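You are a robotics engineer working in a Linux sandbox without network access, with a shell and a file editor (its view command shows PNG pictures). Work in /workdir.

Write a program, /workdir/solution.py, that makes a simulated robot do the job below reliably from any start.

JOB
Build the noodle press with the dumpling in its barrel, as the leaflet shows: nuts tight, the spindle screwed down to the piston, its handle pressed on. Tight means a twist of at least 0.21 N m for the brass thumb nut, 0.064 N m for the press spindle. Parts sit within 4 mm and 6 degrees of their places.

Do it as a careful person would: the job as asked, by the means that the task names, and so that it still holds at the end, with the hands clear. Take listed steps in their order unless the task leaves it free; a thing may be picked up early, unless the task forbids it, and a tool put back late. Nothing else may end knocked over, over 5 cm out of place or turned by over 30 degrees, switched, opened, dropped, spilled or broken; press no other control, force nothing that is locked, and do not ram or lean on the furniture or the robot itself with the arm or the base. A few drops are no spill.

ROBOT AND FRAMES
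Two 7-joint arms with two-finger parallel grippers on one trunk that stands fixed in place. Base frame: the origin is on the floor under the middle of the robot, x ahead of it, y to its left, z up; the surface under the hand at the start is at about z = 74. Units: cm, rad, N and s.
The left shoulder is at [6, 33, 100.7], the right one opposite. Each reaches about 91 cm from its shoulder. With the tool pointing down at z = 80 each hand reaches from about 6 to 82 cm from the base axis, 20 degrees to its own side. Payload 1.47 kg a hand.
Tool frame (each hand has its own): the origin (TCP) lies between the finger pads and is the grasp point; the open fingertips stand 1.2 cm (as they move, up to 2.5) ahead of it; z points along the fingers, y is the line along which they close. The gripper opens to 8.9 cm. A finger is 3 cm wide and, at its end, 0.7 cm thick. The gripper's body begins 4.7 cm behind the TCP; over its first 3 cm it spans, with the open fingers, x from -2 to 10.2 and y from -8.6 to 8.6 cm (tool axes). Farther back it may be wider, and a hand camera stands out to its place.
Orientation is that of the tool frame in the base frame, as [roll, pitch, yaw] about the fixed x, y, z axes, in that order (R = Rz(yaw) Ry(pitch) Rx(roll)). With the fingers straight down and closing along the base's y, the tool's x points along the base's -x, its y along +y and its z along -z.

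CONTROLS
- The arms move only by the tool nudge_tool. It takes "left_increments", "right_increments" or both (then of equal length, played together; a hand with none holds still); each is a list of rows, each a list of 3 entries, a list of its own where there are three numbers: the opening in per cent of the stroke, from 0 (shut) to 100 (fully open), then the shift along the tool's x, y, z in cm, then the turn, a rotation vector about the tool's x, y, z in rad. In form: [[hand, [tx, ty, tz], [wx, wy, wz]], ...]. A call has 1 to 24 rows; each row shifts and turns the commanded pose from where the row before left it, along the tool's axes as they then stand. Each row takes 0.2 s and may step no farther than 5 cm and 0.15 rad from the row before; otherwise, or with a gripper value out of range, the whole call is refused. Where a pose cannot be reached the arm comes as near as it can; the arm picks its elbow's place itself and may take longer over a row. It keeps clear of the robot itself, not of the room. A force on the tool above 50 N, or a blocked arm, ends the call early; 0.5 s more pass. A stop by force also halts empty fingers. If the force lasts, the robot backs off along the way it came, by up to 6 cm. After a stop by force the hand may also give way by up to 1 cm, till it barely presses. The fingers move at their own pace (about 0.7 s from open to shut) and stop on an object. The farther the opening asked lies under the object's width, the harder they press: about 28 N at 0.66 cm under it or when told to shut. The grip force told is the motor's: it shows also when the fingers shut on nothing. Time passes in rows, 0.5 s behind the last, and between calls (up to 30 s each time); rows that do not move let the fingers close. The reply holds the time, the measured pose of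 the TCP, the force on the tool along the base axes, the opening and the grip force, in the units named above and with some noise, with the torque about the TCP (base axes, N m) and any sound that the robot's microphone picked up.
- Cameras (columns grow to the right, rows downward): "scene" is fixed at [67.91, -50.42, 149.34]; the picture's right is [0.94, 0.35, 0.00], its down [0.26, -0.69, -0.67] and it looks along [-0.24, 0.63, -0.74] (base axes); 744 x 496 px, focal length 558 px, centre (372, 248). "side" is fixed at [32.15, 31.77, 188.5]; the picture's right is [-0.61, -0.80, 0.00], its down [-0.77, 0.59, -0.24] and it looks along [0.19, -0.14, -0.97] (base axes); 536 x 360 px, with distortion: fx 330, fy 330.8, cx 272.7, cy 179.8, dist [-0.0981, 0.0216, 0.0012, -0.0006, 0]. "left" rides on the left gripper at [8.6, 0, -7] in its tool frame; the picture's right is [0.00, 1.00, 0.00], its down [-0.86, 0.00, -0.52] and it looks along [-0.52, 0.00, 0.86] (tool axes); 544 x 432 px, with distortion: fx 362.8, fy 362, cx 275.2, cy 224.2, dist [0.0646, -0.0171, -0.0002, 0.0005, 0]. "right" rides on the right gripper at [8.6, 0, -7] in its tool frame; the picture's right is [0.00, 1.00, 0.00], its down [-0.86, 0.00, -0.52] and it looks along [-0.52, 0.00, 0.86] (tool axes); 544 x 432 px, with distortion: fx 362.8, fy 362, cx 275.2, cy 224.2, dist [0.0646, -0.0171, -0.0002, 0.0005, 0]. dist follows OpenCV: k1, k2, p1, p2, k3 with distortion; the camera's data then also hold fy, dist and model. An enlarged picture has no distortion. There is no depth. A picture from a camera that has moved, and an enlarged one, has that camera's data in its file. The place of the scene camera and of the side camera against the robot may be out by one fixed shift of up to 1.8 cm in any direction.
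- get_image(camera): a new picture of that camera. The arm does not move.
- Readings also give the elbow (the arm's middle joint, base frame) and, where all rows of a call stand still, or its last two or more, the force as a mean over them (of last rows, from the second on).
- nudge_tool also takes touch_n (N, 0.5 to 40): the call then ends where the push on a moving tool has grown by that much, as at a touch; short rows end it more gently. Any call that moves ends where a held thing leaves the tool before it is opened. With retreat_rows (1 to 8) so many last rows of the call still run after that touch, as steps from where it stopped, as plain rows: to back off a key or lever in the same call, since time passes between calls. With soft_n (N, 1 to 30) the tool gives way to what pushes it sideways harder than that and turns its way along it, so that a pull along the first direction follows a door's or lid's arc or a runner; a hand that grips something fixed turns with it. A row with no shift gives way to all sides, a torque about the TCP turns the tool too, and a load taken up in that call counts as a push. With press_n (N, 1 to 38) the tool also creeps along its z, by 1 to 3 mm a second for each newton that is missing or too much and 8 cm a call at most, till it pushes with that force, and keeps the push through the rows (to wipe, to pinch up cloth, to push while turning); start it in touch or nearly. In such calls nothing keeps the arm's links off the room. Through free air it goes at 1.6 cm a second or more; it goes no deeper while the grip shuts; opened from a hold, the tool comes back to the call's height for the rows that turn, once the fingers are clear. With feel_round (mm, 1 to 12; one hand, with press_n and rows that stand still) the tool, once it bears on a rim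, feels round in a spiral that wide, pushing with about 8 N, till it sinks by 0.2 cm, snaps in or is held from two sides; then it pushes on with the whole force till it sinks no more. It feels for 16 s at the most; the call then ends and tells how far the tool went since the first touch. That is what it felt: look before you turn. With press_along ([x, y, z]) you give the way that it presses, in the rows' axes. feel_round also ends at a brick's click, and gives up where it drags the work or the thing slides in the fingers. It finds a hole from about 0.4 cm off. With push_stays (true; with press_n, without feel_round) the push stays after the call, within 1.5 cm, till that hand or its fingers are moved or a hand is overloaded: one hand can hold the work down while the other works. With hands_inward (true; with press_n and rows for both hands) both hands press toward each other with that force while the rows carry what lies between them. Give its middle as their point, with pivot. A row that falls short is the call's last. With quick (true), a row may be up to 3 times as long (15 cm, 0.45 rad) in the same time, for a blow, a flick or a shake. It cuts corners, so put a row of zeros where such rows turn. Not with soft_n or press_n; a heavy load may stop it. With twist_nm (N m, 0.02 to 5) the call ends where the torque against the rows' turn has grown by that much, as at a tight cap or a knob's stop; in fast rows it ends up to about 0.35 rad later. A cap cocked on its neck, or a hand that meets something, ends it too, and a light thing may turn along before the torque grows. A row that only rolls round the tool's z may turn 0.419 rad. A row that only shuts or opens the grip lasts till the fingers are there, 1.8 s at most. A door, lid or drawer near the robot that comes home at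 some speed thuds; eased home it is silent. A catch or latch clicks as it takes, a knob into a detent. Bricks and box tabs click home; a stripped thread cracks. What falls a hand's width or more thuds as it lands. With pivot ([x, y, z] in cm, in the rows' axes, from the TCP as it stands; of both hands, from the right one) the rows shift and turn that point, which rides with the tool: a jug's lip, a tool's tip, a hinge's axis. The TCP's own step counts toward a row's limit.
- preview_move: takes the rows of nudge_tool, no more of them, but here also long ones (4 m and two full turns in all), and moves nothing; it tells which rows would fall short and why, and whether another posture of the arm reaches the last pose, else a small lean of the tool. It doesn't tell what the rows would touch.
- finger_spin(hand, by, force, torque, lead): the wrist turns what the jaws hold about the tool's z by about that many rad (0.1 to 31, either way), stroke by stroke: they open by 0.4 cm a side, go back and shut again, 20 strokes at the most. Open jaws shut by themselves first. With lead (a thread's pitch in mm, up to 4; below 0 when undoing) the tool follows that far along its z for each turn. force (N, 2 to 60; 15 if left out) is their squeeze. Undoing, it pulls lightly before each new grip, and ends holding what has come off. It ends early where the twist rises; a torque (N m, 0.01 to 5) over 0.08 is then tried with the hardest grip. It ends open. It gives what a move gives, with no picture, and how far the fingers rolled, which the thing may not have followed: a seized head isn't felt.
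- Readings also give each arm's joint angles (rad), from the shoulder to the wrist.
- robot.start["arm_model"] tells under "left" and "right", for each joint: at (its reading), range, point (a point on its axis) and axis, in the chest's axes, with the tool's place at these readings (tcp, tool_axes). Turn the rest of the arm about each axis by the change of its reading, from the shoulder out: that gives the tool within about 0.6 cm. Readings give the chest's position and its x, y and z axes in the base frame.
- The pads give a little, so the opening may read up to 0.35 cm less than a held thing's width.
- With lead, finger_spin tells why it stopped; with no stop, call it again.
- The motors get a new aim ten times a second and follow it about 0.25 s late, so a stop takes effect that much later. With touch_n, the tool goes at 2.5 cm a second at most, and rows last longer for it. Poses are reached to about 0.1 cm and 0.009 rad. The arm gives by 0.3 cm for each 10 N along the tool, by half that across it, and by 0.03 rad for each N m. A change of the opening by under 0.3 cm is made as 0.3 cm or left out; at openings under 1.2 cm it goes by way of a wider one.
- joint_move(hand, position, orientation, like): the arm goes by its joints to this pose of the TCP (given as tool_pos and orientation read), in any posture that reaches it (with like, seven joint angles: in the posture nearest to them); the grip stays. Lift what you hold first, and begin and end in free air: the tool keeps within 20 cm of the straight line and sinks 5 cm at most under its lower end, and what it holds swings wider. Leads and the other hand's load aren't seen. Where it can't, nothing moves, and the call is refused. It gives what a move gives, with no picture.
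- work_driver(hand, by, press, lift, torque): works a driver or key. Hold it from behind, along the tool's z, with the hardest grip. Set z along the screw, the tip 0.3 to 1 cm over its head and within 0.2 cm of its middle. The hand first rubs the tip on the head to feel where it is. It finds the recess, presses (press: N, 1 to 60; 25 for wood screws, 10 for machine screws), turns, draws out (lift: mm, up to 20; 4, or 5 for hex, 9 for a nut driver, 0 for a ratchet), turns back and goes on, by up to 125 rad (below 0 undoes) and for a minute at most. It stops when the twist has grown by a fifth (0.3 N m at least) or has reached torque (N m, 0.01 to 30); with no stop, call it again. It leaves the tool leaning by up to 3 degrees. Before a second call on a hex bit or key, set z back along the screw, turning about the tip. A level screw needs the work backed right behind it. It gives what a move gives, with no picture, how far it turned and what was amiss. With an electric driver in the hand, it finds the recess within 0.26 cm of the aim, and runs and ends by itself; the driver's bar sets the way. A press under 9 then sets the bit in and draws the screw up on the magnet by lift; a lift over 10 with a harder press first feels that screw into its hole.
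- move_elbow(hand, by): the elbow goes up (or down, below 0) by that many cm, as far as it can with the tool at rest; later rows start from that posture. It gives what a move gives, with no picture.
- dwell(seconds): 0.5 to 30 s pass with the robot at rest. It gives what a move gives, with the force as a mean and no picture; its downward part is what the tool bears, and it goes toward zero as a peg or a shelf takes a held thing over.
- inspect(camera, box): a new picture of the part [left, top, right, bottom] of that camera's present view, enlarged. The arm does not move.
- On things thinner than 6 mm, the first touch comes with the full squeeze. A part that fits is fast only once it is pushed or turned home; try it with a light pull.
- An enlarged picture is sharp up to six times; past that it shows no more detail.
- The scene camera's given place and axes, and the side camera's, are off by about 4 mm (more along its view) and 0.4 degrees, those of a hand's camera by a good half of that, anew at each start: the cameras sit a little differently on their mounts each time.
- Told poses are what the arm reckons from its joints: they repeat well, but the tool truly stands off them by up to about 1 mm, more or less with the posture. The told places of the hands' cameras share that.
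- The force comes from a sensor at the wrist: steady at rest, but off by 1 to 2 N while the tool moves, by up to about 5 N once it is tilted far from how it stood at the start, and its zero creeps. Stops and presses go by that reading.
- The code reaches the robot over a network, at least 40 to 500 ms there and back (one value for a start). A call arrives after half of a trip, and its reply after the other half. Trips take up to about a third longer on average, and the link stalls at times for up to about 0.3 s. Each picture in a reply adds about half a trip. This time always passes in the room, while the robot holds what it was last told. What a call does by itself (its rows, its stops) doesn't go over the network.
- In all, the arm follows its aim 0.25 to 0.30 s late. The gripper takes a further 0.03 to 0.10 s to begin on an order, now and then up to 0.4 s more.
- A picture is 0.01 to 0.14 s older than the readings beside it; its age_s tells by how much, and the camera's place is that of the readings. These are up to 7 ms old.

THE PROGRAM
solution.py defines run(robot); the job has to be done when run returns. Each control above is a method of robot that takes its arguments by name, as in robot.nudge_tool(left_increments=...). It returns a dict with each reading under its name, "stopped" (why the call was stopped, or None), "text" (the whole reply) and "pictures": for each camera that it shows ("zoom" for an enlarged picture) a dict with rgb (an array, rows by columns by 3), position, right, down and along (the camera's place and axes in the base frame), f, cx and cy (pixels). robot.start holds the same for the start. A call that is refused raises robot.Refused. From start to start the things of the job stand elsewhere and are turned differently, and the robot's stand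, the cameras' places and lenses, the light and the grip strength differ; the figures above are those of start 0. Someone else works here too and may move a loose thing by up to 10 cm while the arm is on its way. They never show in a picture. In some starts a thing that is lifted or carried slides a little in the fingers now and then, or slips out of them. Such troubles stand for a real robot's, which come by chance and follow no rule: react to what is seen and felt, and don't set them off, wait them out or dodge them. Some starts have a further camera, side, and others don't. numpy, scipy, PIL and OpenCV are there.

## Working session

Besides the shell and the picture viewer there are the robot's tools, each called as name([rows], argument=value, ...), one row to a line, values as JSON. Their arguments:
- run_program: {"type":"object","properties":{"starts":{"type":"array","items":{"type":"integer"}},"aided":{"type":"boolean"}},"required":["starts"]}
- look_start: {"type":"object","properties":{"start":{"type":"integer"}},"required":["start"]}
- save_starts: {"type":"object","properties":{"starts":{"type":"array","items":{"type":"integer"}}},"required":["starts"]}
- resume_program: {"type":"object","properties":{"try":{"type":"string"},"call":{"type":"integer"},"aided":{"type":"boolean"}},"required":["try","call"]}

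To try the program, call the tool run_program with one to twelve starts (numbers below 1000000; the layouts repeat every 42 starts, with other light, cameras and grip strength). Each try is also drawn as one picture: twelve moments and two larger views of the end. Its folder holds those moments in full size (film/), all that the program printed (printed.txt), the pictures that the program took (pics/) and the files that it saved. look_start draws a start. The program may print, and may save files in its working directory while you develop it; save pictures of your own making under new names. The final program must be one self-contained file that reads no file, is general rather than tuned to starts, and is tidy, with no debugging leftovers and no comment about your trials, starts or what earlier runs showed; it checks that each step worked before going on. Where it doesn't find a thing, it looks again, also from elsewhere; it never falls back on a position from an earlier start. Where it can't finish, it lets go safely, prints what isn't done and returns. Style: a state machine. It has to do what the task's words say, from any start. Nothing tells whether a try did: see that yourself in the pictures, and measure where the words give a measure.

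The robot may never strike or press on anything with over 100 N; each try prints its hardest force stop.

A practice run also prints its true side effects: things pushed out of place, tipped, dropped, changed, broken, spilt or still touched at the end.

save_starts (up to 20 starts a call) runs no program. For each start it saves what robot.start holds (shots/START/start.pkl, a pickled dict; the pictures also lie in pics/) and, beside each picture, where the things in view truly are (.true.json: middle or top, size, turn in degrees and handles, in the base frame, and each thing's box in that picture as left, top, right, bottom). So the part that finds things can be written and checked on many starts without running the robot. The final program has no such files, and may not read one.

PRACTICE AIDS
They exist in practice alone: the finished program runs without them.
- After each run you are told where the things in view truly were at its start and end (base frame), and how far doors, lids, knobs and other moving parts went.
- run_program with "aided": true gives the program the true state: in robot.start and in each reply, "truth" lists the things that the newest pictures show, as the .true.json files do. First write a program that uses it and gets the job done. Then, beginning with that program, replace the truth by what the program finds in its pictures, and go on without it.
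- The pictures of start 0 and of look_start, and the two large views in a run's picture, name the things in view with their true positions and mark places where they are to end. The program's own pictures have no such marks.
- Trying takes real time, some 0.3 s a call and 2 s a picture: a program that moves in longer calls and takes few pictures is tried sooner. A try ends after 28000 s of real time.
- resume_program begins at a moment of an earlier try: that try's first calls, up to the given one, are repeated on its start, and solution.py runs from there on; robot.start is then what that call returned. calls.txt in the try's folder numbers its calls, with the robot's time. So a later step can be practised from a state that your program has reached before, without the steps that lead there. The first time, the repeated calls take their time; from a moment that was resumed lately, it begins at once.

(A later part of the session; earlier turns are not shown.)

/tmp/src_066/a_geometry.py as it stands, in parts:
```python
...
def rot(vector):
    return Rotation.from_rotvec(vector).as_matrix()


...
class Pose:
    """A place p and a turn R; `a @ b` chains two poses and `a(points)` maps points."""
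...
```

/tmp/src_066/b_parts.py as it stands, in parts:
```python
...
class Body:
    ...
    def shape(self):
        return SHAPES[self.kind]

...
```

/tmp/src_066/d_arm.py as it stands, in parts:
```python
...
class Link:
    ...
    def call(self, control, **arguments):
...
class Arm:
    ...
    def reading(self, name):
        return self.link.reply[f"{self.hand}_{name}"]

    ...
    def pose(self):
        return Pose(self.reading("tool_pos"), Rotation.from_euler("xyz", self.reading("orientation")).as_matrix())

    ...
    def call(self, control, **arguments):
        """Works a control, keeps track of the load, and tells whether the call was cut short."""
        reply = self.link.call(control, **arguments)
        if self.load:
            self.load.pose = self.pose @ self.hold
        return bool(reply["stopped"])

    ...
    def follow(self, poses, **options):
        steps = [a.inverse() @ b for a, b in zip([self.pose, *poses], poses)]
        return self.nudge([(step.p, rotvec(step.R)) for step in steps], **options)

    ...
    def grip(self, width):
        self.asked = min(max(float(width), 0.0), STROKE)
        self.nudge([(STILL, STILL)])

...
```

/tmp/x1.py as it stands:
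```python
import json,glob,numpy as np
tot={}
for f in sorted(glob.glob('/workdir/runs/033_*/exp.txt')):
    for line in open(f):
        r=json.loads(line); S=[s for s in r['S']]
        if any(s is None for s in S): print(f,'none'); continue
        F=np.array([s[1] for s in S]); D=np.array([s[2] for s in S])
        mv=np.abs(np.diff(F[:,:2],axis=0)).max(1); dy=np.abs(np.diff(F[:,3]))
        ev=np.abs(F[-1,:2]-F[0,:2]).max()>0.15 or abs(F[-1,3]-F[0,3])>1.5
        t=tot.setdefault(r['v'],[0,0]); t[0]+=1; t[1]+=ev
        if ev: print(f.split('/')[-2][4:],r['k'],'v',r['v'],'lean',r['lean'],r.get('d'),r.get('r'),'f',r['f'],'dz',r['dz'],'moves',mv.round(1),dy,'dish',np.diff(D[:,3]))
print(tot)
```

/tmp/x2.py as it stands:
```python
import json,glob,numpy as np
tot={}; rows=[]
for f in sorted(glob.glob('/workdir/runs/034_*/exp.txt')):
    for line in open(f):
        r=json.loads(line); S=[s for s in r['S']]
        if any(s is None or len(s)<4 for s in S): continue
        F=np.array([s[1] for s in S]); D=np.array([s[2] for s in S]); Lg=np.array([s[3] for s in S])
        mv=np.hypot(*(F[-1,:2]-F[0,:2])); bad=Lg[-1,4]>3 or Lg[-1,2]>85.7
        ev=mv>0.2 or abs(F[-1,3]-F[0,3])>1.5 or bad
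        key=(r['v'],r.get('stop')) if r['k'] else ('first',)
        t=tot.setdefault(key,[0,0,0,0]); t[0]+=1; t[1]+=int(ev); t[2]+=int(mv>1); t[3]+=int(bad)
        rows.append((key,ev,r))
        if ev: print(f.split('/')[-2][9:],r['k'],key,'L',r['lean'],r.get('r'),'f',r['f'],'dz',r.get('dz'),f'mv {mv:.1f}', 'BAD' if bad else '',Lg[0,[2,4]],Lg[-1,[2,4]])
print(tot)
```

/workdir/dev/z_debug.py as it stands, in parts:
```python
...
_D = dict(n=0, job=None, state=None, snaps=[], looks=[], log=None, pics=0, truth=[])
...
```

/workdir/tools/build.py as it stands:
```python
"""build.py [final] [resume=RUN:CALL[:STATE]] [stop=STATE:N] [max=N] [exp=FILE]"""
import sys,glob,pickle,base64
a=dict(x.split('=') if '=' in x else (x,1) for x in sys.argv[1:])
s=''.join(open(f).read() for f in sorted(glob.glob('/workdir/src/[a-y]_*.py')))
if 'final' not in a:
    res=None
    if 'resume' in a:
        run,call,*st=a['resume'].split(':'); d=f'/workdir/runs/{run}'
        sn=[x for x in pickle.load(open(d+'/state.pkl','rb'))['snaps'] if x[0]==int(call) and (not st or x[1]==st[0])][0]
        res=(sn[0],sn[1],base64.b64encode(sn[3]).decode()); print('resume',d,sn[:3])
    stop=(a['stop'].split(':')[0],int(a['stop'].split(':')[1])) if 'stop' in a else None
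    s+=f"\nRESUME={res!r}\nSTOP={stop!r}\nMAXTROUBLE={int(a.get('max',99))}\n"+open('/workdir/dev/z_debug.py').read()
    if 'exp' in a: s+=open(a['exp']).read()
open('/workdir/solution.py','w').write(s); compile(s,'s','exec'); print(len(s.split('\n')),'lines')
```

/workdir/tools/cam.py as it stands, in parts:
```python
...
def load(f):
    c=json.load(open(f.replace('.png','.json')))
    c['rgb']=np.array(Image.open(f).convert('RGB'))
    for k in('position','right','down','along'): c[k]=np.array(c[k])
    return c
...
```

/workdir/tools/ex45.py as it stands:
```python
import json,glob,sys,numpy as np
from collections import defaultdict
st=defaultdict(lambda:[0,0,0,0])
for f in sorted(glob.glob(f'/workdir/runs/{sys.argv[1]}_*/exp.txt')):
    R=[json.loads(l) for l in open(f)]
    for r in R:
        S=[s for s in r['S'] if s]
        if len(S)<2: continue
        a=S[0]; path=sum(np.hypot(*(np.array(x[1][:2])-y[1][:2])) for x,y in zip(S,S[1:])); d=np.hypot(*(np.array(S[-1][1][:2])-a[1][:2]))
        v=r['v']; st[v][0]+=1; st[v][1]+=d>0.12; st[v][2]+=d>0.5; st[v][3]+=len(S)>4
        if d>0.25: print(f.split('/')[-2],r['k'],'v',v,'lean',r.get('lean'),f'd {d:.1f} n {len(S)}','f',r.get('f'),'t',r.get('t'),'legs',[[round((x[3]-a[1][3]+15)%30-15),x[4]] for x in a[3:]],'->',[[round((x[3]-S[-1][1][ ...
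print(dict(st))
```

View /tmp/o.png

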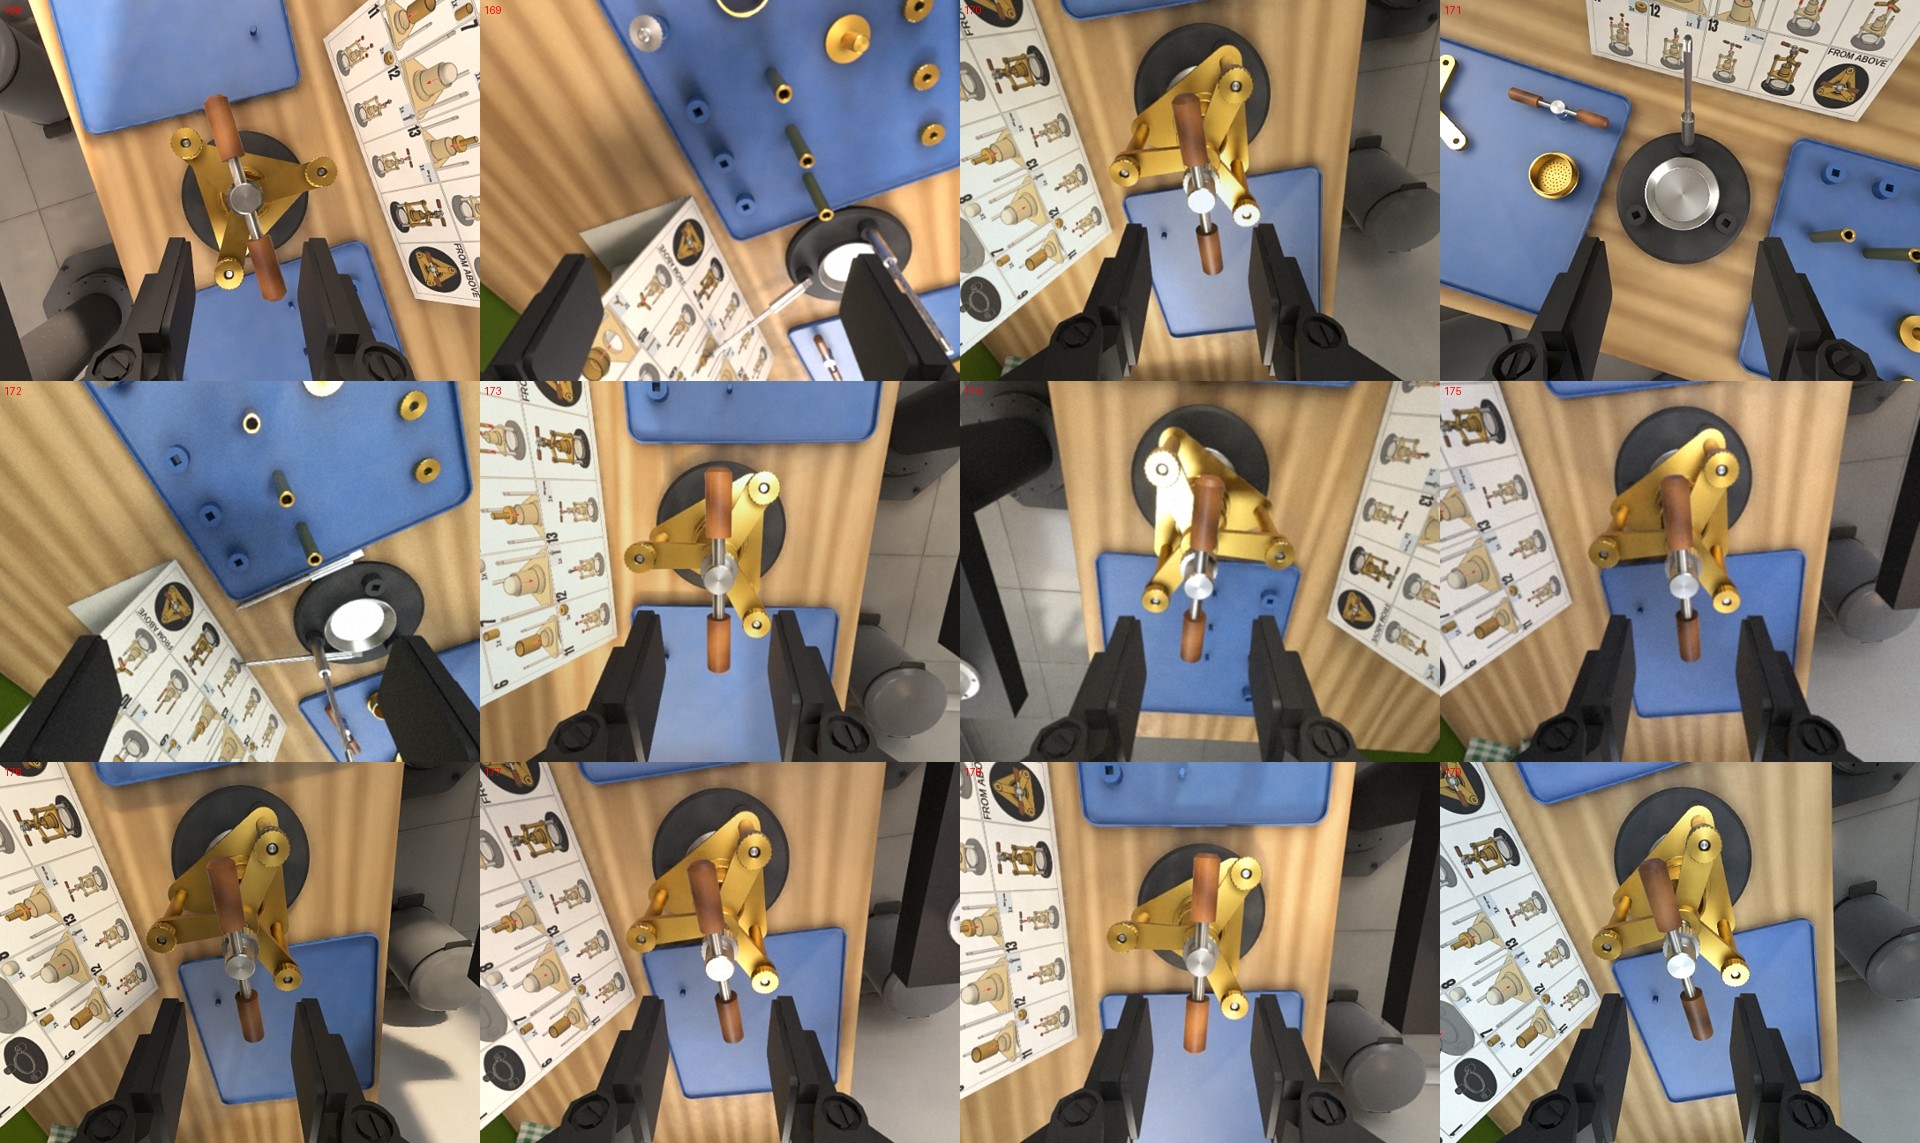

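```bash
cd /workdir && cat dev/x1.py dev/x2.py dev/x6.py | head -150; ls runs/045_*/ | head -20; head -c 1500 runs/045_start*/exp.txt | head -20; python3 tools/ex45.py 045
```

```text
def experiment(job):
    import json
    arm, step, link = job.arm, job.step, job.link
    rng = np.random.default_rng(int(link.reply['clock'] * 1000))
    out = open('exp.txt', 'w')
    def truth():
        T = link.reply.get('truth', [])
        f = [t for t in T if t['name'].endswith('foot')]
        if not f: return None
        f = f[0]; near = [t for t in T if t['name'].split()[-1] in ('dish', 'leg') and np.hypot(*(np.array(t['centre']) - f['centre'])[:2]) < 10]
        near.sort(key=lambda t: t['name'])
        return [round(link.reply['clock'], 1)] + [[*t['centre'], t['yaw'], t['tilt']] for t in [f] + near]
    def fpose(T): return upright([*T[1][:2], 74], rad(T[1][3]))
    link.call('get_image', camera='scene'); T0 = truth()
    F0, seat0 = fpose(T0), arm.pose
    tip0 = arm.load.pose.p.copy(); arm.load = None
    for k in range(42):
        v = k % 4; rec = dict(k=k, v=v, lean=job.plan.take.lean)
        if k:
            link.call('get_image', camera='scene'); T = truth()
            if len(T) < 4 or T[3][4] > 3: break
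            M = fpose(T) @ F0.inverse(); seat = M @ seat0; tip = M(tip0)
            arm.follow([seat @ Pose(-step.back * UP), *arm.between(seat @ Pose(-step.back * UP), seat, 2.0)])
            arm.grip(0)
            if arm.width < 0.5: break
            d = np.r_[rng.normal(0, 0.04, 2), 0]; r = rng.normal(0, [0.004, 0.004, 0.015]); rec['d'], rec['r'] = d.round(2).tolist(), (r * 57.3).round(1).tolist()
            goal = Pose(tip + d, rot(r)) @ Pose(-tip) @ seat
            arm.follow([seat + 0.9 * UP, goal + 0.9 * UP, goal + 0.4 * UP])
            arm.creep(-1.2 * UP, 4 if v == 1 else 14, 0.1)
            if v == 2: arm.follow([arm.pose + 0.2 * UP])
        rec['f'], rec['t'], rec['dz'] = arm.reading('ft_force'), arm.reading('ft_torque'), round(arm.pose.p[2] - seat0.p[2], 2)
        S = [truth()]
        if v == 3:
            arm.grip(1.25); S.append(truth()); link.call('dwell', seconds=0.5)
        arm.grip(3.0); S.append(truth())
        arm.follow(arm.between(arm.pose, arm.pose @ Pose(-step.back * UP), 1.5)); S.append(truth())
        for _ in range(12):
            link.call('dwell', seconds=0.5); S.append(truth())
            if S[-1] and S[-2] and S[-1][1:] == S[-2][1:]: break
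        rec['S'] = S
        print(json.dumps(rec), file=out, flush=True)
    print('cycles', k, 'clock', link.reply['clock'])

def experiment(job):
    import json
    arm, step, link = job.arm, job.step, job.link
    rng = np.random.default_rng(int(link.reply['clock'] * 1000))
    out = open('exp.txt', 'w')
    def truth():
        T = link.reply.get('truth', [])
        f = [t for t in T if t['name'].endswith('foot')]
        if not f: return None
        f = f[0]; near = [t for t in T if t['name'].split()[-1] in ('dish', 'leg') and np.hypot(*(np.array(t['centre']) - f['centre'])[:2]) < 10]
        near.sort(key=lambda t: t['name'])
        return [round(link.reply['clock'], 1)] + [[*t['centre'], t['yaw'], t['tilt']] for t in [f] + near]
    def fpose(T): return upright([*T[1][:2], 74], rad(T[1][3]))
    link.call('get_image', camera='scene'); T0 = truth()
    F0, seat0 = fpose(T0), arm.pose
    tip0 = arm.load.pose.p.copy(); arm.load = None
    try:
      for k in range(85):
        v = k % 4; rec = dict(k=k, v=v, lean=job.plan.take.lean)
        if k:
            T = truth()
            if not T or len(T) < 4: link.call('get_image', camera='scene'); T = truth()
            if len(T) < 4 or T[3][4] > 3 or T[1][4] > 0: break
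            M = fpose(T) @ F0.inverse(); seat = M @ seat0; tip = M(tip0); near = seat @ Pose(-step.back * UP)
            arm.follow([*arm.between(arm.pose, near), *arm.between(near, seat, 2.5)])
            arm.follow([seat])
            arm.grip(0)
            if arm.width < 0.5: break
            seat = arm.pose
            d = np.r_[rng.normal(0, 0.05, 2), 0]; r = rng.normal(0, [0.005, 0.005, 0.02]); rec['d'], rec['r'] = d.round(2).tolist(), (r * 57.3).round(1).tolist()
            goal = Pose(tip + d, rot(r)) @ Pose(-tip) @ seat
            way = [seat + 0.9 * UP, goal + 0.9 * UP]
            if v in (0, 3):
                arm.follow(way + [goal + 0.3 * UP]); rec['stop'] = arm.creep(-(1.7 if v == 3 else 1.0) * UP, 14 if v == 3 else 4, 0.1)
            else:
                h = 0.1 if v == 1 else 0.4
                arm.follow(way + [goal + (0.9 + h) / 2 * UP, goal + h * UP])
            rec['dz'] = round(arm.pose.p[2] - seat.p[2], 2)
        rec['f'], rec['t'] = arm.reading('ft_force'), arm.reading('ft_torque')
        S = [truth()]
        arm.asked = 4.5
        arm.follow([arm.pose, *arm.between(arm.pose, arm.pose @ Pose(-step.back * UP), 2.5)]); S.append(truth())
        for _ in range(12):
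            if S[-1] and S[-2] and S[-1][1:3] == S[-2][1:3]: break
            link.call('dwell', seconds=0.5); S.append(truth())
        rec['S'] = S
        print(json.dumps(rec), file=out, flush=True)
    except Trouble as e: print(e)
    print('cycles', k, 'clock', link.reply['clock'])
def hand_points(tool, width):
    """Points all through a hand."""
    cube = np.array(list(itertools.product(*[np.linspace(0, 1, 4)] * 3)))
    return tool(np.concatenate([low + cube * (high - low) for low, high in hand_boxes(width)]))


def plan_steadying(arm, scene, busy):
    foot, points, best = scene.press[0], scene.obstacles(*scene.press[:2]), (-math.inf, None)
    spots = [foot.pose(polar(7.7, k * THIRD + rad(angle), 1.4)) for k in range(3) for angle in (40, 60, 80)]
    options = [(spot, tool_axes(arm.azimuth(spot) + rad(turn), rad(lean)))
               for spot, turn, lean in itertools.product(spots, range(-100, 101, 25), (20, 35, 50))]
    tools = [Pose(spot - R @ [-1.5, 0, fingertip(0)], R) for spot, R in options]
    dish = scene.press[1].skin
    for tool, slack in zip(tools, np.minimum(arm.slack(tools), arm.slack([tool + 5 * UP for tool in tools]))):
        if slack > 0 and clearance(dish, tool, 0) > 0.6:
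            gap = min(clearance(points, tool + rise * UP, 0) for rise in (0, 5))
            apart = norm(hand_points(tool, 0)[::3, None] - busy[::3], axis=-1).min()
            worth = min(apart, 12) + 2 * gap + 3 * min(slack, 0.5)
            if gap > 1.5 and apart > 4 and worth > best[0]:
                best = (worth, tool, gap, apart, slack)
    return best


def experiment(job):
    import json
    arm, step, link, scene = job.arm, job.step, job.link, job.scene
    other = job.arms[arm is job.arms[0]]
    rng = np.random.default_rng(int(link.reply['clock'] * 1000))
    out = open('exp.txt', 'w')
    def truth():
        T = link.reply.get('truth', [])
        f = [t for t in T if t['name'].endswith('foot')]
        if not f: return None
        f = f[0]; near = [t for t in T if t['name'].split()[-1] in ('dish', 'leg')]
        near.sort(key=lambda t: t['name'])
        return [round(link.reply['clock'], 1)] + [[*t['centre'], t['yaw'], t['tilt']] for t in [f] + near] + [other.reading('ft_force')]
    def fpose(T): return upright([*T[1][:2], 74], rad(T[1][3]))
    link.call('get_image', camera='scene'); T0 = truth(); print('T0', T0)
    F0, seat0 = fpose(T0), arm.pose
    tip0 = arm.load.pose.p.copy()
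    busy = np.r_[hand_points(arm.pose, 3), hand_points(arm.pose @ Pose(-step.back * UP), 6)]
    best = plan_steadying(other, scene, busy)
    if best[1] is None: print('no pose'); return
    tool = best[1]; print('steady', other.hand, tool.p, best[2:])
    ob = scene.obstacles
    scene.obstacles = lambda *but: np.r_[ob(*but), busy]
    other.grip(0)
    other.move(*route(other, tool + 3 * UP, scene))
    print('touch', other.creep(-4 * UP, 5, 0.12), other.pose.p - tool.p, truth())
    other.nudge([(STILL, STILL)] * 14, press_n=22, press_along=(-UP @ other.pose.R).tolist(), push_stays=True)
    print('pressed', other.pose.p - tool.p, other.reading('ft_force'), arm.reading('ft_force'), arm.reading('ft_torque'), truth())
    arm.load = None
    try:
      for k in range(70):
        rec = dict(k=k, lean=job.plan.take.lean)
        if k:
            T = truth()
runs/045_start10/:
calls.txt
exp.txt
film.png
log.txt
printed.txt
solution.py
state.pkl

runs/045_start17/:
calls.txt
exp.txt
film.png
log.txt
printed.txt
solution.py
state.pkl

runs/045_start18/:
calls.txt
==> runs/045_start10/exp.txt <==
{"k": 0, "v": 0, "lean": 0, "f0": [-0.1, 0.2, 0.4], "t0": [0.01, 0.06, 0.0], "T0": [143.2, [50.3, 25.1, 75.6, -93.0, 0], [50.3, 25.2, 76.2, -79.0, 0], [57.5, 24.7, 85.5, -3.0, 0]], "f": [-0.1, 0.3, 2.7], "t": [0.04, 0.07, 0.01], "S": [[145.1, [50.3, 25.1, 75.6, -93.0, 0], [50.3, 25.2, 76.2, -79.0, 0], [57.5, 24.7, 85.5, -3.0, 0]], [148.2, [50.3, 25.1, 75.6, -93.0, 0], [50.3, 25.2, 76.2, -79.0, 0], [57.5, 24.7, 85.4, -3.0, 0]]]}
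{"k": 1, "v": 1, "lean": 0, "d": [0.03, -0.03, 0.0], "r": [0.0, -0.1, -0.3], "stop": true, "dz": 0.0, "f0": [-0.1, 0.5, 0.3], "t0": [0.08, 0.05, 0.0], "T0": [154.6, [50.3, 25.1, 75.6, -93.0, 0], [50.3, 25.2, 76.2, -79.0, 0], [57.5, 24.6, 85.5, -4.0, 0]], "f": [-0.3, 1.0, 0.2], "t": [0.2, 0.06, 0.0], "S": [[156.2, [50.3, 25.1, 75.6, -93.0, 0], [50.3, 25.2, 76.2, -79.0, 0], [57.5, 24.6, 85.4, -4.0, 0]], [158.4, [50.3, 25.1, 75.6, -93.0, 0], [50.3, 25.2, 76.2, -79.0, 0], [57.5, 24.6, 85.4, -4.0, 0]]]}
{"k": 2, "v": 2, "lean": 0, "d": [0.05, -0.04, 0.0], "r": [-0.2, -0.2, 2.6], "stop": true, "dz": 0.0, "f0": [0.1, 0.4, 0.2], "t0": [0.04, 0.07, 0.0], "T0": [164.8, [50.3, 25.1, 75.6, -93.0, 0], [50.3, 25.2, 76.2, -79.0, 0], [57.5, 24.7, 85.5, -2.0, 0]], "f": [-0.8, 0.4, 2.8], "t": [0.16, 0.14, -0.02], "S": [[166.2, [50.3, 25.1, 75.6, -93.0, 0], [50.3, 25.2, 76.2, -79.0, 0], [57.5, 24.7, 85.5, -2.0, 1]], [168.5, [50.3, 25.1, 75.6, -93.0, 0], [50.3, 25.2, 76.2, -79.0, 0], [57.5, 24.7, 85.4, -2.0, 0]]]}
{"k": 3, "v": 3, "lean": 0, "d": [0.05, 0.05, 0.0], "r": [
==> runs/045_start17/exp.txt <==
{"k": 0, "v": 0, "lean": 15, "f0": [0.0, -0.1, 0.5], "t0": [0.0, -0.02, 0.0], "T0": [148.1, [55.6, 10.1, 75.6, -87.0, 0], [55.7, 10.2, 76.2, -89.0, 0], [62.8, 10.5, 85.5, 4.0, 0]], "f": [0.5, -0.6, 3.2], "t": [-0.13, 0.01, 0.0], "S": [[150.1, [55.6, 10.1, 75.6, -87.0, 0], [55.7, 10.2, 76.2, -89.0, 0], [62.8, 10.5, 85.5, 3.0, 0]], [153.1, [55.6, 10.1, 75.6, -87.0, 0], [55.7, 10.2, 76.2, -89.0, 0], [62.8, 10.5, 85.4, 3.0, 0]]]}
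{"k": 1, "v": 1, "lean": 15, "d": [-0.02, -0.04, 0.0], "r": [-0.4, 0.3, -0.6], "stop": true, "dz": 0.0, "f0": [0.1, 0.1, 0.2], "t0": [0.03, -0.03, -0.01], "T0": [159.8, [55.6, 10.1, 75.6, -87.0, 0], [55.7, 10.2, 76.2, -89.0, 0], [62.9, 10.6, 85.5, 3.0, 1]], "f": [-0.1, 0.0, -0.1], "t": [0.01, 0.02, 0.01], "S": [[161.4, [55.6, 10.1, 75.6, -87.0, 0], [55.7, 10.2, 76.2, -89.0, 0], [62.9, 10.5, 85.5, 3.0, 0]], [163.6, [55.6, 10.1, 75.6, -87.0, 0], [55.7, 10.2, 76.2, -89.0, 0], [62.8, 10.5, 85.4, 3.0, 0]]]}
{"k": 2, "v": 2, "lean": 15, "d": [0.02, 0.01, 0.0], "r": [0.1, -0.3, 0.8], "stop": true, "dz": 0.01, "f0": [-0.1, 0.5, 0.1], "t0": [0.07, 0.1, 0.0], "T0": [170.0, [55.6, 10.1, 75.6, -87.0, 0], [55.7, 10.2, 76.2, -89.0, 0], [62.8, 10.5, 85.5, 4.0, 0]], "f": [-0.7, 0.9, 2.4], "t": [0.07, 0.12, -0.03], "S": [[171.5, [55.6, 10.1, 75.6, -87.0, 0], [55.7, 10.2, 76.2, -89.0, 0], [62.8, 10.5, 85.4, 5.0, 0]], [174.1, [55.6, 10.1, 75.6, -87.0, 0], [55.7, 10.2, 76.2, -89.0, 0], [62.8, 10.5, 85.4, 5.0, 0]]]}
{"k": 3, "v": 3, "lean": 15, "d": [-0.06, 0.03, 0.0], "r": 
==> runs/045_start18/exp.txt <==
{"k": 0, "v": 0, "lean": 15, "f0": [-0.2, -0.1, 0.3], "t0": [0.02, -0.04, 0.04], "T0": [148.1, [61.2, 20.0, 75.6, -90.0, 0], [61.2, 20.0, 76.2, -73.0, 0], [68.3, 20.0, 85.5, -90.0, 0]], "f": [-0.5, -0.1, 3.0], "t": [-0.04, 0.05, 0.03], "S": [[150.3, [61.2, 20.0, 75.6, -90.0, 0], [61.2, 20.0, 76.2, -73.0, 0], [68.3, 20.0, 85.5, -90.0, 0]], [153.4, [61.2, 20.0, 75.6, -90.0, 0], [61.2, 20.0, 76.2, -73.0, 0], [68.4, 20.0, 85.4, -90.0, 0]]]}
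{"k": 1, "v": 1, "lean": 15, "d": [-0.02, -0.04, 0.0], "r": [-0.4, 0.3, -0.6], "stop": true, "dz": -0.03, "f0": [0.4, 0.3, -0.5], "t0": [-0.02, -0.05, 0.02], "T0": [160.4, [61.2, 20.0, 75.6, -90.0, 0], [61.2, 20.0, 76.2, -73.0, 0], [68.4, 20.0, 85.5, -91.0, 0]], "f": [-0.4, 0.1, -0.3], "t": [-0.03, -0.05, 0.02], "S": [[162.2, [61.2, 20.0, 75.6, -90.0, 0], [61.2, 20.0, 76.2, -73.0, 0], [68.4, 20.0, 85.5, -90.0, 0]], [164.5, [61.2, 20.0, 75.6, -90.0, 0], [61.2, 20.0, 76.2, -73.0, 0], [68.4, 20.0, 85.4, -90.0, 0]]]}
{"k": 2, "v": 2, "lean": 15, "d": [0.02, 0.01, 0.0], "r": [0.1, -0.3, 0.8], "stop": true, "dz": 0.0, "f0": [-0.1, 0.3, -0.3], "t0": [-0.06, -0.06, 0.02], "T0": [171.2, [61.2, 20.0, 75.6, -90.0, 0], [61.2, 20.0, 76.2, -73.0, 0], [68.4, 20.0, 85.5, -89.0, 0]], "f": [-0.9, -0.1, 2.2], "t": [-0.05, 0.06, 0.01], "S": [[172.8, [61.2, 20.0, 75.6, -90.0, 0], [61.2, 20.0, 76.2, -73.0, 0], [68.4, 20.0, 85.5, -88.0, 0]], [175.1, [61.2, 20.0, 75.6, -90.0, 0], [61.2, 20.0, 76.2, -73.0, 0], [68.4, 20.0, 85.4, -88.0, 0]]]}
{"k": 3, "v": 3, "lean": 1
==> runs/045_start20/exp.txt <==
{"k": 0, "v": 0, "lean": 0, "f0": [-0.1, 0.4, 0.2], "t0": [-0.03, -0.02, 0.0], "T0": [158.6, [48.7, 20.3, 75.6, -88.0, 0], [48.8, 20.3, 76.2, -71.0, 0], [55.9, 20.6, 85.5, -88.0, 0]], "f": [0.5, -0.2, 2.5], "t": [-0.12, -0.08, 0.0], "S": [[161.1, [48.7, 20.3, 75.6, -88.0, 0], [48.8, 20.3, 76.2, -71.0, 0], [55.9, 20.6, 85.5, -88.0, 0]], [164.4, [48.7, 20.3, 75.6, -88.0, 0], [48.8, 20.3, 76.2, -71.0, 0], [55.9, 20.6, 85.4, -88.0, 0]]]}
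{"k": 1, "v": 1, "lean": 0, "d": [0.07, 0.01, 0.0], "r": [-0.5, 0.5, 1.0], "stop": true, "dz": 0.03, "f0": [-0.2, 0.3, 0.1], "t0": [-0.04, -0.03, -0.01], "T0": [171.8, [48.7, 20.3, 75.6, -88.0, 0], [48.8, 20.3, 76.2, -71.0, 0], [56.1, 20.7, 85.5, -87.0, 1]], "f": [-0.4, 0.2, -0.1], "t": [-0.05, -0.04, 0.04], "S": [[173.7, [48.7, 20.3, 75.6, -88.0, 0], [48.8, 20.3, 76.2, -71.0, 0], [56.0, 20.7, 85.5, -89.0, 1]], [176.1, [48.7, 20.3, 75.6, -88.0, 0], [48.8, 20.3, 76.2, -71.0, 0], [55.9, 20.6, 85.4, -88.0, 0]]]}
{"k": 2, "v": 2, "lean": 0, "d": [-0.04, 0.06, 0.0], "r": [-0.3, 0.1, 0.4], "stop": true, "dz": 0.02, "f0": [-0.3, 0.3, 0.1], "t0": [-0.07, 0.04, 0.0], "T0": [183.4, [48.7, 20.3, 75.6, -88.0, 0], [48.8, 20.3, 76.2, -71.0, 0], [56.0, 20.7, 85.5, -88.0, 1]], "f": [-0.4, -0.6, 2.3], "t": [-0.1, -0.01, -0.05], "S": [[185.0, [48.7, 20.3, 75.6, -88.0, 0], [48.8, 20.3, 76.2, -71.0, 0], [56.0, 20.7, 85.5, -86.0, 1]], [188.4, [48.7, 20.3, 75.6, -88.0, 0], [48.8, 20.3, 76.2, -71.0, 0], [55.9, 20.6, 85.4, -87.0, 0]]]}
{"k": 3, "v": 3, "lean": 0, "d": [
045_start10 17 v 1 lean 0 d 0.5 n 3 f [-0.2, -0.1, 0.2] t [0.05, 0.0, 0.01] legs [[0, 0]] -> [[0, 0]]
045_start10 63 v 3 lean 0 d 0.5 n 3 f [-2.4, 0.7, 9.1] t [0.05, 0.27, 0.02] legs [[1, 0]] -> [[0, 0]]
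045_start10 79 v 3 lean 0 d 0.7 n 3 f [-2.0, 1.4, 9.2] t [0.07, 0.26, 0.0] legs [[0, 0]] -> [[0, 0]]
045_start17 9 v 1 lean 15 d 1.6 n 3 f [-0.1, 0.8, -0.4] t [0.14, 0.12, 0.01] legs [[0, 0]] -> [[-1, 0]]
045_start17 27 v 3 lean 15 d 0.9 n 3 f [-0.5, 0.0, 5.6] t [-0.13, 0.04, -0.03] legs [[1, 0]] -> [[0, 0]]
045_start17 30 v 2 lean 15 d 1.5 n 3 f [-0.4, -0.4, 1.8] t [-0.14, 0.08, -0.06] legs [[2, 0]] -> [[0, 0]]
045_start17 48 v 0 lean 15 d 1.3 n 3 f [0.6, 0.4, 3.3] t [0.02, -0.1, -0.01] legs [[0, 0]] -> [[0, 7]]
045_start18 38 v 2 lean 15 d 0.5 n 3 f [1.0, 0.8, 2.9] t [0.04, -0.08, -0.04] legs [[2, 0]] -> [[0, 0]]
045_start18 69 v 1 lean 15 d 0.7 n 3 f [0.3, 0.1, 0.4] t [-0.02, 0.01, 0.0] legs [[1, 0]] -> [[0, 0]]
045_start18 70 v 2 lean 15 d 1.4 n 3 f [1.3, 0.6, 0.4] t [0.09, -0.05, -0.05] legs [[2, 0]] -> [[0, 0]]
045_start18 78 v 2 lean 15 d 1.4 n 3 f [0.1, 0.5, 2.6] t [-0.06, 0.0, -0.01] legs [[2, 0]] -> [[0, 0]]
045_start20 60 v 0 lean 0 d 2.7 n 4 f [-1.9, 0.0, 3.9] t [-0.19, 0.19, 0.07] legs [[0, 2]] -> [[0, 0]]
045_start20 63 v 3 lean 0 d 0.3 n 3 f [-1.5, 0.9, 7.8] t [-0.12, 0.17, -0.01] legs [[2, 1]] -> [[0, 0]]
045_start20 67 v 3 lean 0 d 0.9 n 3 f [-2.2, 0.8, 9.6] t [-0.08, 0.2, -0.05] legs [[2, 0]] -> [[1, 0]]
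045_start20 95 v 3 lean 0 d 1.5 n 3 f [-2.0, 1.1, 8.3] t [-0.1, 0.23, -0.05] legs [[2, 1]] -> [[0, 0]]
045_start23 70 v 2 lean 15 d 1.1 n 3 f [0.9, 1.7, 0.6] t [-0.05, 0.01, -0.02] legs [[2, 0]] -> [[0, 0]]
045_start23 71 v 3 lean 15 d 1.3 n 3 f [-1.9, 0.6, 6.2] t [-0.25, 0.25, -0.02] legs [[0, 1]] -> [[1, 12]]
045_start26 4 v 0 lean 0 d 1.0 n 4 f [-0.5, 1.3, 3.0] t [-0.02, 0.01, 0.02] legs [[0, 0]] -> [[1, 0]]
045_start26 16 v 0 lean 0 d 0.8 n 3 f [0.0, 0.4, 3.6] t [-0.09, -0.1, 0.03] legs [[0, 1]] -> [[0, 0]]
045_start26 29 v 1 lean 0 d 0.3 n 3 f [0.8, -1.0, -0.2] t [-0.27, -0.23, 0.03] legs [[0, 0]] -> [[-1, 4]]
045_start27 6 v 2 lean 30 d 0.4 n 3 f [0.2, -1.0, 0.2] t [-0.09, -0.05, -0.05] legs [[2, 0]] -> [[0, 0]]
045_start27 50 v 2 lean 30 d 0.3 n 3 f [-0.5, -1.6, 2.8] t [-0.15, -0.04, -0.06] legs [[1, 1]] -> [[0, 0]]
045_start27 58 v 2 lean 30 d 0.6 n 3 f [-1.3, -0.3, 2.3] t [-0.1, -0.06, 0.02] legs [[2, 0]] -> [[0, 0]]
045_start33 6 v 2 lean 0 d 0.7 n 3 f [0.4, -0.4, 1.6] t [0.05, 0.08, -0.04] legs [[1, 1]] -> [[0, 0]]
045_start33 25 v 1 lean 0 d 0.4 n 3 f [0.4, -0.7, -2.1] t [0.1, 0.06, -0.02] legs [[0, 0]] -> [[0, 0]]
045_start33 59 v 3 lean 0 d 0.6 n 3 f [-0.3, -1.7, 6.8] t [0.03, 0.06, -0.01] legs [[0, 1]] -> [[0, 0]]
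045_start33 70 v 2 lean 0 d 0.5 n 3 f [-0.4, -1.2, -0.6] t [0.13, -0.05, -0.04] legs [[2, 0]] -> [[0, 0]]
045_start33 77 v 1 lean 0 d 0.4 n 3 f [-0.2, -0.7, -1.0] t [0.13, -0.03, -0.02] legs [[-1, 1]] -> [[0, 11]]
045_start7 59 v 3 lean 0 d 0.5 n 3 f [-0.5, -0.2, 8.0] t [-0.06, 0.1, 0.02] legs [[0, 1]] -> [[0, 0]]
{0: [177, np.int64(4), np.int64(4), 0], 1: [173, np.int64(6), np.int64(3), 0], 2: [171, np.int64(12), np.int64(7), 0], 3: [170, np.int64(10), np.int64(8), 0]}
```

```bash
cd /workdir && cat > dev/x13.py <<'EOF'

def experiment(job):
    arm, step, link = job.arm, job.step, job.link
    tip = arm.load.pose.p.copy(); arm.load = None
    def shots(n, tag):
        for _ in range(n):
            link.call('get_image', camera=arm.hand); print(tag, _D['pics'], link.reply['clock'], link.reply['pictures'][arm.hand].get('age_s'))
    shots(1, 'held')
    arm.grip(4); shots(8, 'free')
    seat = arm.pose
    for axis, a in ((0, 0.02), (0, 0.008)):
        arm.grip(0)
        goal = Pose(tip, rot(a * seat.R[:, axis])) @ Pose(-tip) @ seat
        arm.follow([goal] * 3); print(arm.reading('ft_force'), arm.reading('ft_torque'))
        shots(1, 'held')
        arm.grip(4); shots(10, 'free')
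        arm.follow([seat] * 2)
EOF
python3 tools/build.py resume=063_start145:64:RELEASE exp=dev/x13.py; ls runs | grep 063_start145; grep -n "" runs/063_start145/calls.txt | sed -n 58,68p | cut -c1-200
```

```text
resume /workdir/runs/063_start145 (64, 'RELEASE', 'leg')
1993 lines
063_start145
58:58 146.6 s nudge_tool
59:59 147.5 s nudge_tool
60:60 147.7 s get_image
61:61 149.6 s nudge_tool
62:62 153.6 s nudge_tool
63:63 156.4 s nudge_tool
64:64 158.3 s nudge_tool
65:65 161.1 s nudge_tool
66:66 161.3 s get_image
67:67 163.5 s nudge_tool
68:68 163.7 s get_image
```

resume_program(try="063_start145", call=64, aided=true)

```text
start 145: the program ran to its end; ended at 180 s after 40 calls; force stops 0; side effects: none; picture: runs/067_start145/film.png
truly, at the start (base frame, cm): cast iron press foot middle [45.4, 24.6, 75.6], turned -90.0 degrees; catch dish middle [35.7, 45.0, 75.2], turned -90.0 degrees; three-cornered plate middle [37.0, 65.5, 74.8], turned -90.0 degrees; three-armed yoke middle [52.5, 65.5, 75.4], turned -90.0 degrees; press leg middle [57.2, 6.5, 84.4], turned -90.0 degrees; brass sleeve middle [47.7, 6.5, 79.1], turned -90.0 degrees; press leg middle [57.2, -1.0, 84.4], turned -90.0 degrees; brass sleeve middle [47.7, -1.0, 79.1], turned -90.0 degrees; press leg middle [57.2, -8.5, 84.4], turned -90.0 degrees; brass sleeve middle [47.7, -8.5, 79.1], turned -90.0 degrees; holed die cup middle [46.7, 44.0, 75.6], turned -90.0 degrees; press barrel middle [47.7, -18.0, 77.5], turned -90.0 degrees; rice dumpling middle [33.7, -18.0, 76.1], turned -90.0 degrees; press piston middle [39.2, -8.5, 77.0], turned -90.0 degrees; brass thumb nut middle [32.2, 6.5, 75.1], turned -90.0 degrees; brass thumb nut middle [32.2, -1.0, 75.1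], turned -90.0 degrees
truly, at the end (base frame, cm): cast iron press foot middle [45.4, 24.6, 75.6], turned -90.0 degrees; catch dish middle [45.4, 24.5, 76.2], turned -76.0 degrees; three-cornered plate middle [37.0, 65.5, 74.8], turned -90.0 degrees; three-armed yoke middle [52.5, 65.5, 75.4], turned -90.0 degrees; press leg middle [52.6, 24.5, 85.4], turned -1.0 degrees; brass sleeve middle [47.7, 6.5, 79.1], turned -90.0 degrees; press leg middle [57.2, -1.0, 84.4], turned -90.0 degrees; brass sleeve middle [47.7, -1.0, 79.1], turned -90.0 degrees; press leg middle [57.2, -8.5, 84.4], turned -90.0 degrees; brass sleeve middle [47.7, -8.5, 79.1], turned -90.0 degrees; holed die cup middle [46.7, 44.0, 75.6], turned -90.0 degrees; press barrel middle [47.7, -18.0, 77.5], turned -90.0 degrees; rice dumpling middle [33.7, -18.0, 76.1], turned -90.0 degrees; press piston middle [39.2, -8.5, 77.0], turned -90.0 degrees; brass thumb nut middle [32.2, 6.5, 75.1], turned -90.0 degrees; brass thumb nut middle [32.2, -1.0, 75.1], turned -90.0 degrees
held 1 158.3 0.038
free 2 160.5 0.035
free 3 160.5 0.055
free 4 160.5 0.041
free 5 160.5 0.028
free 6 160.5 0.024
free 7 160.5 0.034
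free 8 160.5 0.031
free 9 160.5 0.051
[0.4, 0.3, 3.4] [-0.06, -0.02, 0.0]
held 10 165.8 0.024
free 11 167.2 0.027
free 12 167.2 0.047
free 13 167.2 0.033
free 14 167.2 0.043
free 15 167.2 0.03
free 16 167.2 0.04
free 17 167.2 0.026
free 18 167.2 0.026
free 19 167.2 0.043
free 20 167.2 0.053
[-0.6, 0.2, 0.4] [-0.07, 0.1, 0.0]
held 21 174.3 0.029
free 22 176.0 0.032
free 23 176.0 0.052
free 24 176.0 0.048
free 25 176.0 0.025
free 26 176.0 0.045
free 27 176.0 0.055
free 28 176.0 0.041
free 29 176.0 0.028
free 30 176.0 0.048
free 31 176.0 0.035
```

```bash
cd /workdir && tail -42 runs/067_start145/calls.txt | cut -c1-60 | tr '\n' ';'; ls runs/067_start145/pics | head -8; python3 - <<'EOF'
import glob,numpy as np,cv2
fs=sorted(glob.glob('/workdir/runs/067_start145/pics/*.png')); print(len(fs))
ims=[cv2.imread(f) for f in fs]
cv2.imwrite('/tmp/o.png',np.hstack([ims[-31],ims[-30],ims[-22]]))
EOF
```

```text
63 156.4 s nudge_tool;64 158.3 s nudge_tool;65 158.6 s get_image;66 160.5 s nudge_tool;67 160.7 s get_image;68 161.0 s get_image;69 161.3 s get_image;70 161.7 s get_image;71 162.0 s get_image;72 162.3 s get_image;73 162.6 s get_image;74 162.9 s get_image;75 164.4 s nudge_tool;76 165.8 s nudge_tool;77 166.0 s get_image;78 167.2 s nudge_tool;79 167.4 s get_image;80 167.8 s get_image;81 168.1 s get_image;82 168.4 s get_image;83 168.7 s get_image;84 169.0 s get_image;85 169.3 s get_image;86 169.7 s get_image;87 170.0 s get_image;88 170.3 s get_image;89 171.6 s nudge_tool;90 172.9 s nudge_tool;91 174.3 s nudge_tool;92 174.5 s get_image;93 176.0 s nudge_tool;94 176.2 s get_image;95 176.5 s get_image;96 176.8 s get_image;97 177.2 s get_image;98 177.5 s get_image;99 177.8 s get_image;100 178.1 s get_image;101 178.4 s get_image;102 178.7 s get_image;103 179.1 s get_image;104 180.3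 s nudge_tool;086_left.json
086_left.png
088_left.json
088_left.png
089_left.json
089_left.png
090_left.json
090_left.png
31
```

View /tmp/o.png

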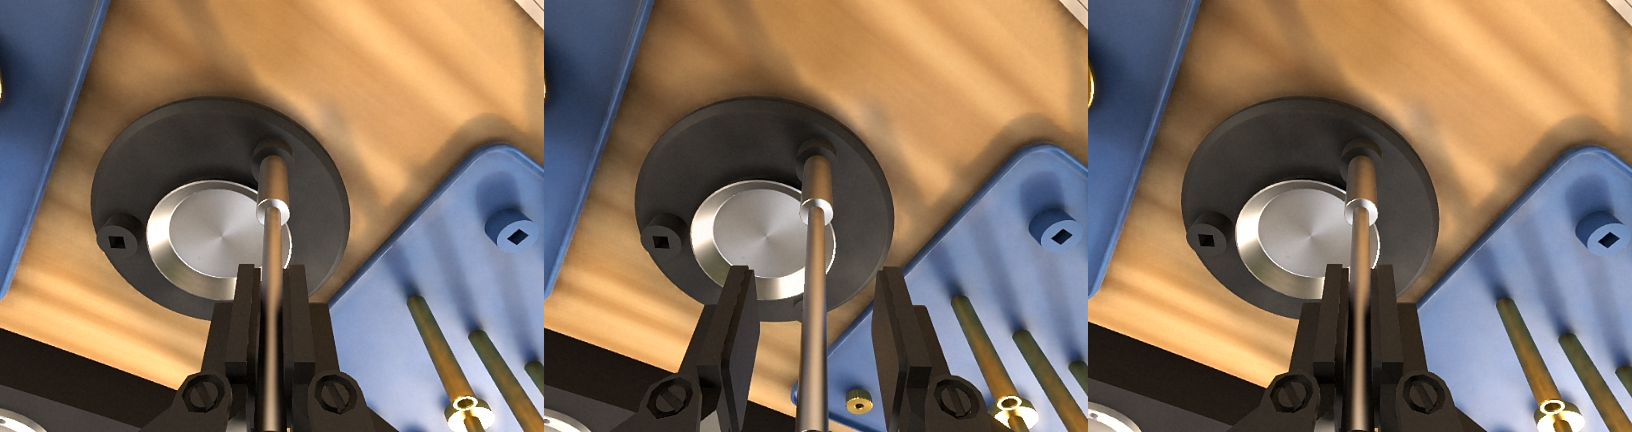

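```bash
cd /workdir && python3 - <<'EOF'
import glob,numpy as np,cv2
fs=sorted(glob.glob('/workdir/runs/067_start145/pics/*.png'))
ims=[cv2.GaussianBlur(cv2.imread(f).astype(np.float32).mean(2),(0,0),0.7) for f in fs]
def shift(a,b,box):
    x0,y0,x1,y1=box
    gx=cv2.Sobel(a,cv2.CV_32F,1,0)/8; gy=cv2.Sobel(a,cv2.CV_32F,0,1)/8
    d=np.zeros(2)
    for _ in range(12):
        w=cv2.warpAffine(b,np.float32([[1,0,-d[0]],[0,1,-d[1]]]),b.shape[::-1],flags=cv2.INTER_CUBIC)
        s=np.s_[y0:y1,x0:x1]; A=np.c_[gx[s].ravel(),gy[s].ravel(),np.ones(gx[s].size),a[s].ravel()]
        d-=np.linalg.lstsq(A,(w-a)[s].ravel(),rcond=None)[0][:2]
    return d
np.set_printoptions(precision=2,suppress=True)
for lo,hi in ((1,9),(10,20),(21,31)):
    ref=ims[hi-1]
    for k in range(lo-1,hi):
        print(k+1,'rod',shift(ref,ims[k],(250,380,295,428))[0].round(2),'collar',shift(ref,ims[k],(254,195,292,228)),'foot',shift(ref,ims[k],(85,200,145,270)))
    print()
EOF
```

```text
1 rod 1.02 collar [0.38 0.3 ] foot [-0.08  0.03]
2 rod 0.1 collar [-0.03  0.05] foot [-0.03 -0.02]
3 rod -0.15 collar [-0.11  0.02] foot [-0.04 -0.02]
4 rod -0.0 collar [-0.02 -0.02] foot [-0.05  0.  ]
5 rod -0.03 collar [-0.    0.01] foot [-0.02  0.01]
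6 rod -0.02 collar [ 0.01 -0.01] foot [0.   0.02]
7 rod -0.03 collar [-0.02 -0.  ] foot [-0.03  0.  ]
8 rod -0.04 collar [-0.03  0.  ] foot [ 0. -0.]
9 rod 0.0 collar [0. 0.] foot [0. 0.]

10 rod -9.1 collar [ 2.66 -0.2 ] foot [ 1.13 -0.31]
11 rod -0.39 collar [-0.06 -0.01] foot [-0.    0.01]
12 rod 0.01 collar [0.02 0.05] foot [0.04 0.01]
13 rod 0.05 collar [0.   0.01] foot [0.03 0.  ]
14 rod -0.02 collar [ 0.01 -0.  ] foot [ 0.02 -0.01]
15 rod 0.03 collar [-0.02  0.01] foot [ 0.02 -0.02]
16 rod 0.03 collar [0.01 0.01] foot [0.04 0.03]
17 rod -0.01 collar [-0.03  0.  ] foot [0.01 0.02]
18 rod 0.03 collar [0.04 0.01] foot [ 0.02 -0.03]
19 rod 0.07 collar [0.04 0.01] foot [ 0.04 -0.  ]
20 rod 0.0 collar [0. 0.] foot [0. 0.]

21 rod 8.01 collar [ 1.9  -0.09] foot [-0.02 -0.04]
22 rod 0.75 collar [ 0.15 -0.06] foot [-0.01 -0.01]
23 rod 0.35 collar [ 0.08 -0.06] foot [ 0.02 -0.02]
24 rod -0.11 collar [-0.06 -0.03] foot [-0.04  0.01]
25 rod -0.04 collar [0.01 0.01] foot [ 0. -0.]
26 rod -0.02 collar [ 0.01 -0.02] foot [-0.02 -0.01]
27 rod -0.07 collar [-0.02  0.01] foot [-0.04  0.  ]
28 rod 0.01 collar [-0.01  0.01] foot [ 0.04 -0.01]
29 rod -0.02 collar [-0.01 -0.  ] foot [0.01 0.01]
30 rod -0.05 collar [-0.03 -0.01] foot [ 0.   -0.01]
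31 rod 0.0 collar [0. 0.] foot [0. 0.]
```

```bash
cd /workdir && python3 - <<'EOF'
import json,glob,numpy as np
n=0;ev=[]
tl=[];
for f in sorted(glob.glob('runs/045_*/exp.txt')):
    R=[json.loads(l) for l in open(f)]
    for a,b in zip(R,R[1:]):
        if not(a['S'][-1] and b['T0'] and b['S'][0]): continue
        n+=1
        d1=np.hypot(*(np.array(a['S'][-1][1][:2])-b['T0'][1][:2])); d2=np.hypot(*(np.array(b['T0'][1][:2])-b['S'][0][1][:2]))
        if d1>0.15 or d2>0.15: print(f.split('/')[1],b['k'],b['v'],round(d1,2),round(d2,2),'prev moved',np.hypot(*(np.array(a['S'][-1][1][:2])-a['S'][0][1][:2])).round(1))
    for r in R:
        S=[s for s in r['S'] if s]
        if len(S)<2 or len(S[0])<4 or len(S[-1])<4: continue
        d=np.hypot(*(np.array(S[-1][1][:2])-S[0][1][:2]))
        yaw=(S[0][3][3]-S[0][1][3]+15)%30-15
        tl.append((r['v'],d>0.25,S[0][3][4],abs(yaw),np.hypot(*r['t'][:2]),np.hypot(*r['f'][:2]),r['f'][2],abs(r['t'][2])))
print(n)
A=np.array(tl,float)
for name,c,edges in (('tilt',2,[0,.5,1.5,9]),('yaw',3,[0,.5,1.5,2.5,9]),('torque',4,[0,.05,.1,.15,.2,.3,9]),('lat',5,[0,.4,.8,1.2,2,9]),('fz',6,[-9,1,2.5,4,6,20]),('tz',7,[0,.015,.035,1])):
    print(name,[f"{lo}-{hi}: {int(A[(A[:,c]>=lo)&(A[:,c]<hi),1].sum())}/{((A[:,c]>=lo)&(A[:,c]<hi)).sum()}" for lo,hi in zip(edges,edges[1:])])
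EOF
```

```text
682
tilt ['0-0.5: 19/385', '0.5-1.5: 9/304', '1.5-9: 1/2']
yaw ['0-0.5: 12/259', '0.5-1.5: 6/240', '1.5-2.5: 11/178', '2.5-9: 0/14']
torque ['0-0.05: 2/80', '0.05-0.1: 6/202', '0.1-0.15: 10/199', '0.15-0.2: 3/111', '0.2-0.3: 6/82', '0.3-9: 2/17']
lat ['0-0.4: 2/88', '0.4-0.8: 8/213', '0.8-1.2: 3/152', '1.2-2: 12/173', '2-9: 4/65']
fz ['-9-1: 10/233', '1-2.5: 3/99', '2.5-4: 7/184', '4-6: 1/25', '6-20: 8/150']
tz ['0-0.015: 8/347', '0.015-0.035: 11/200', '0.035-1: 10/144']
```

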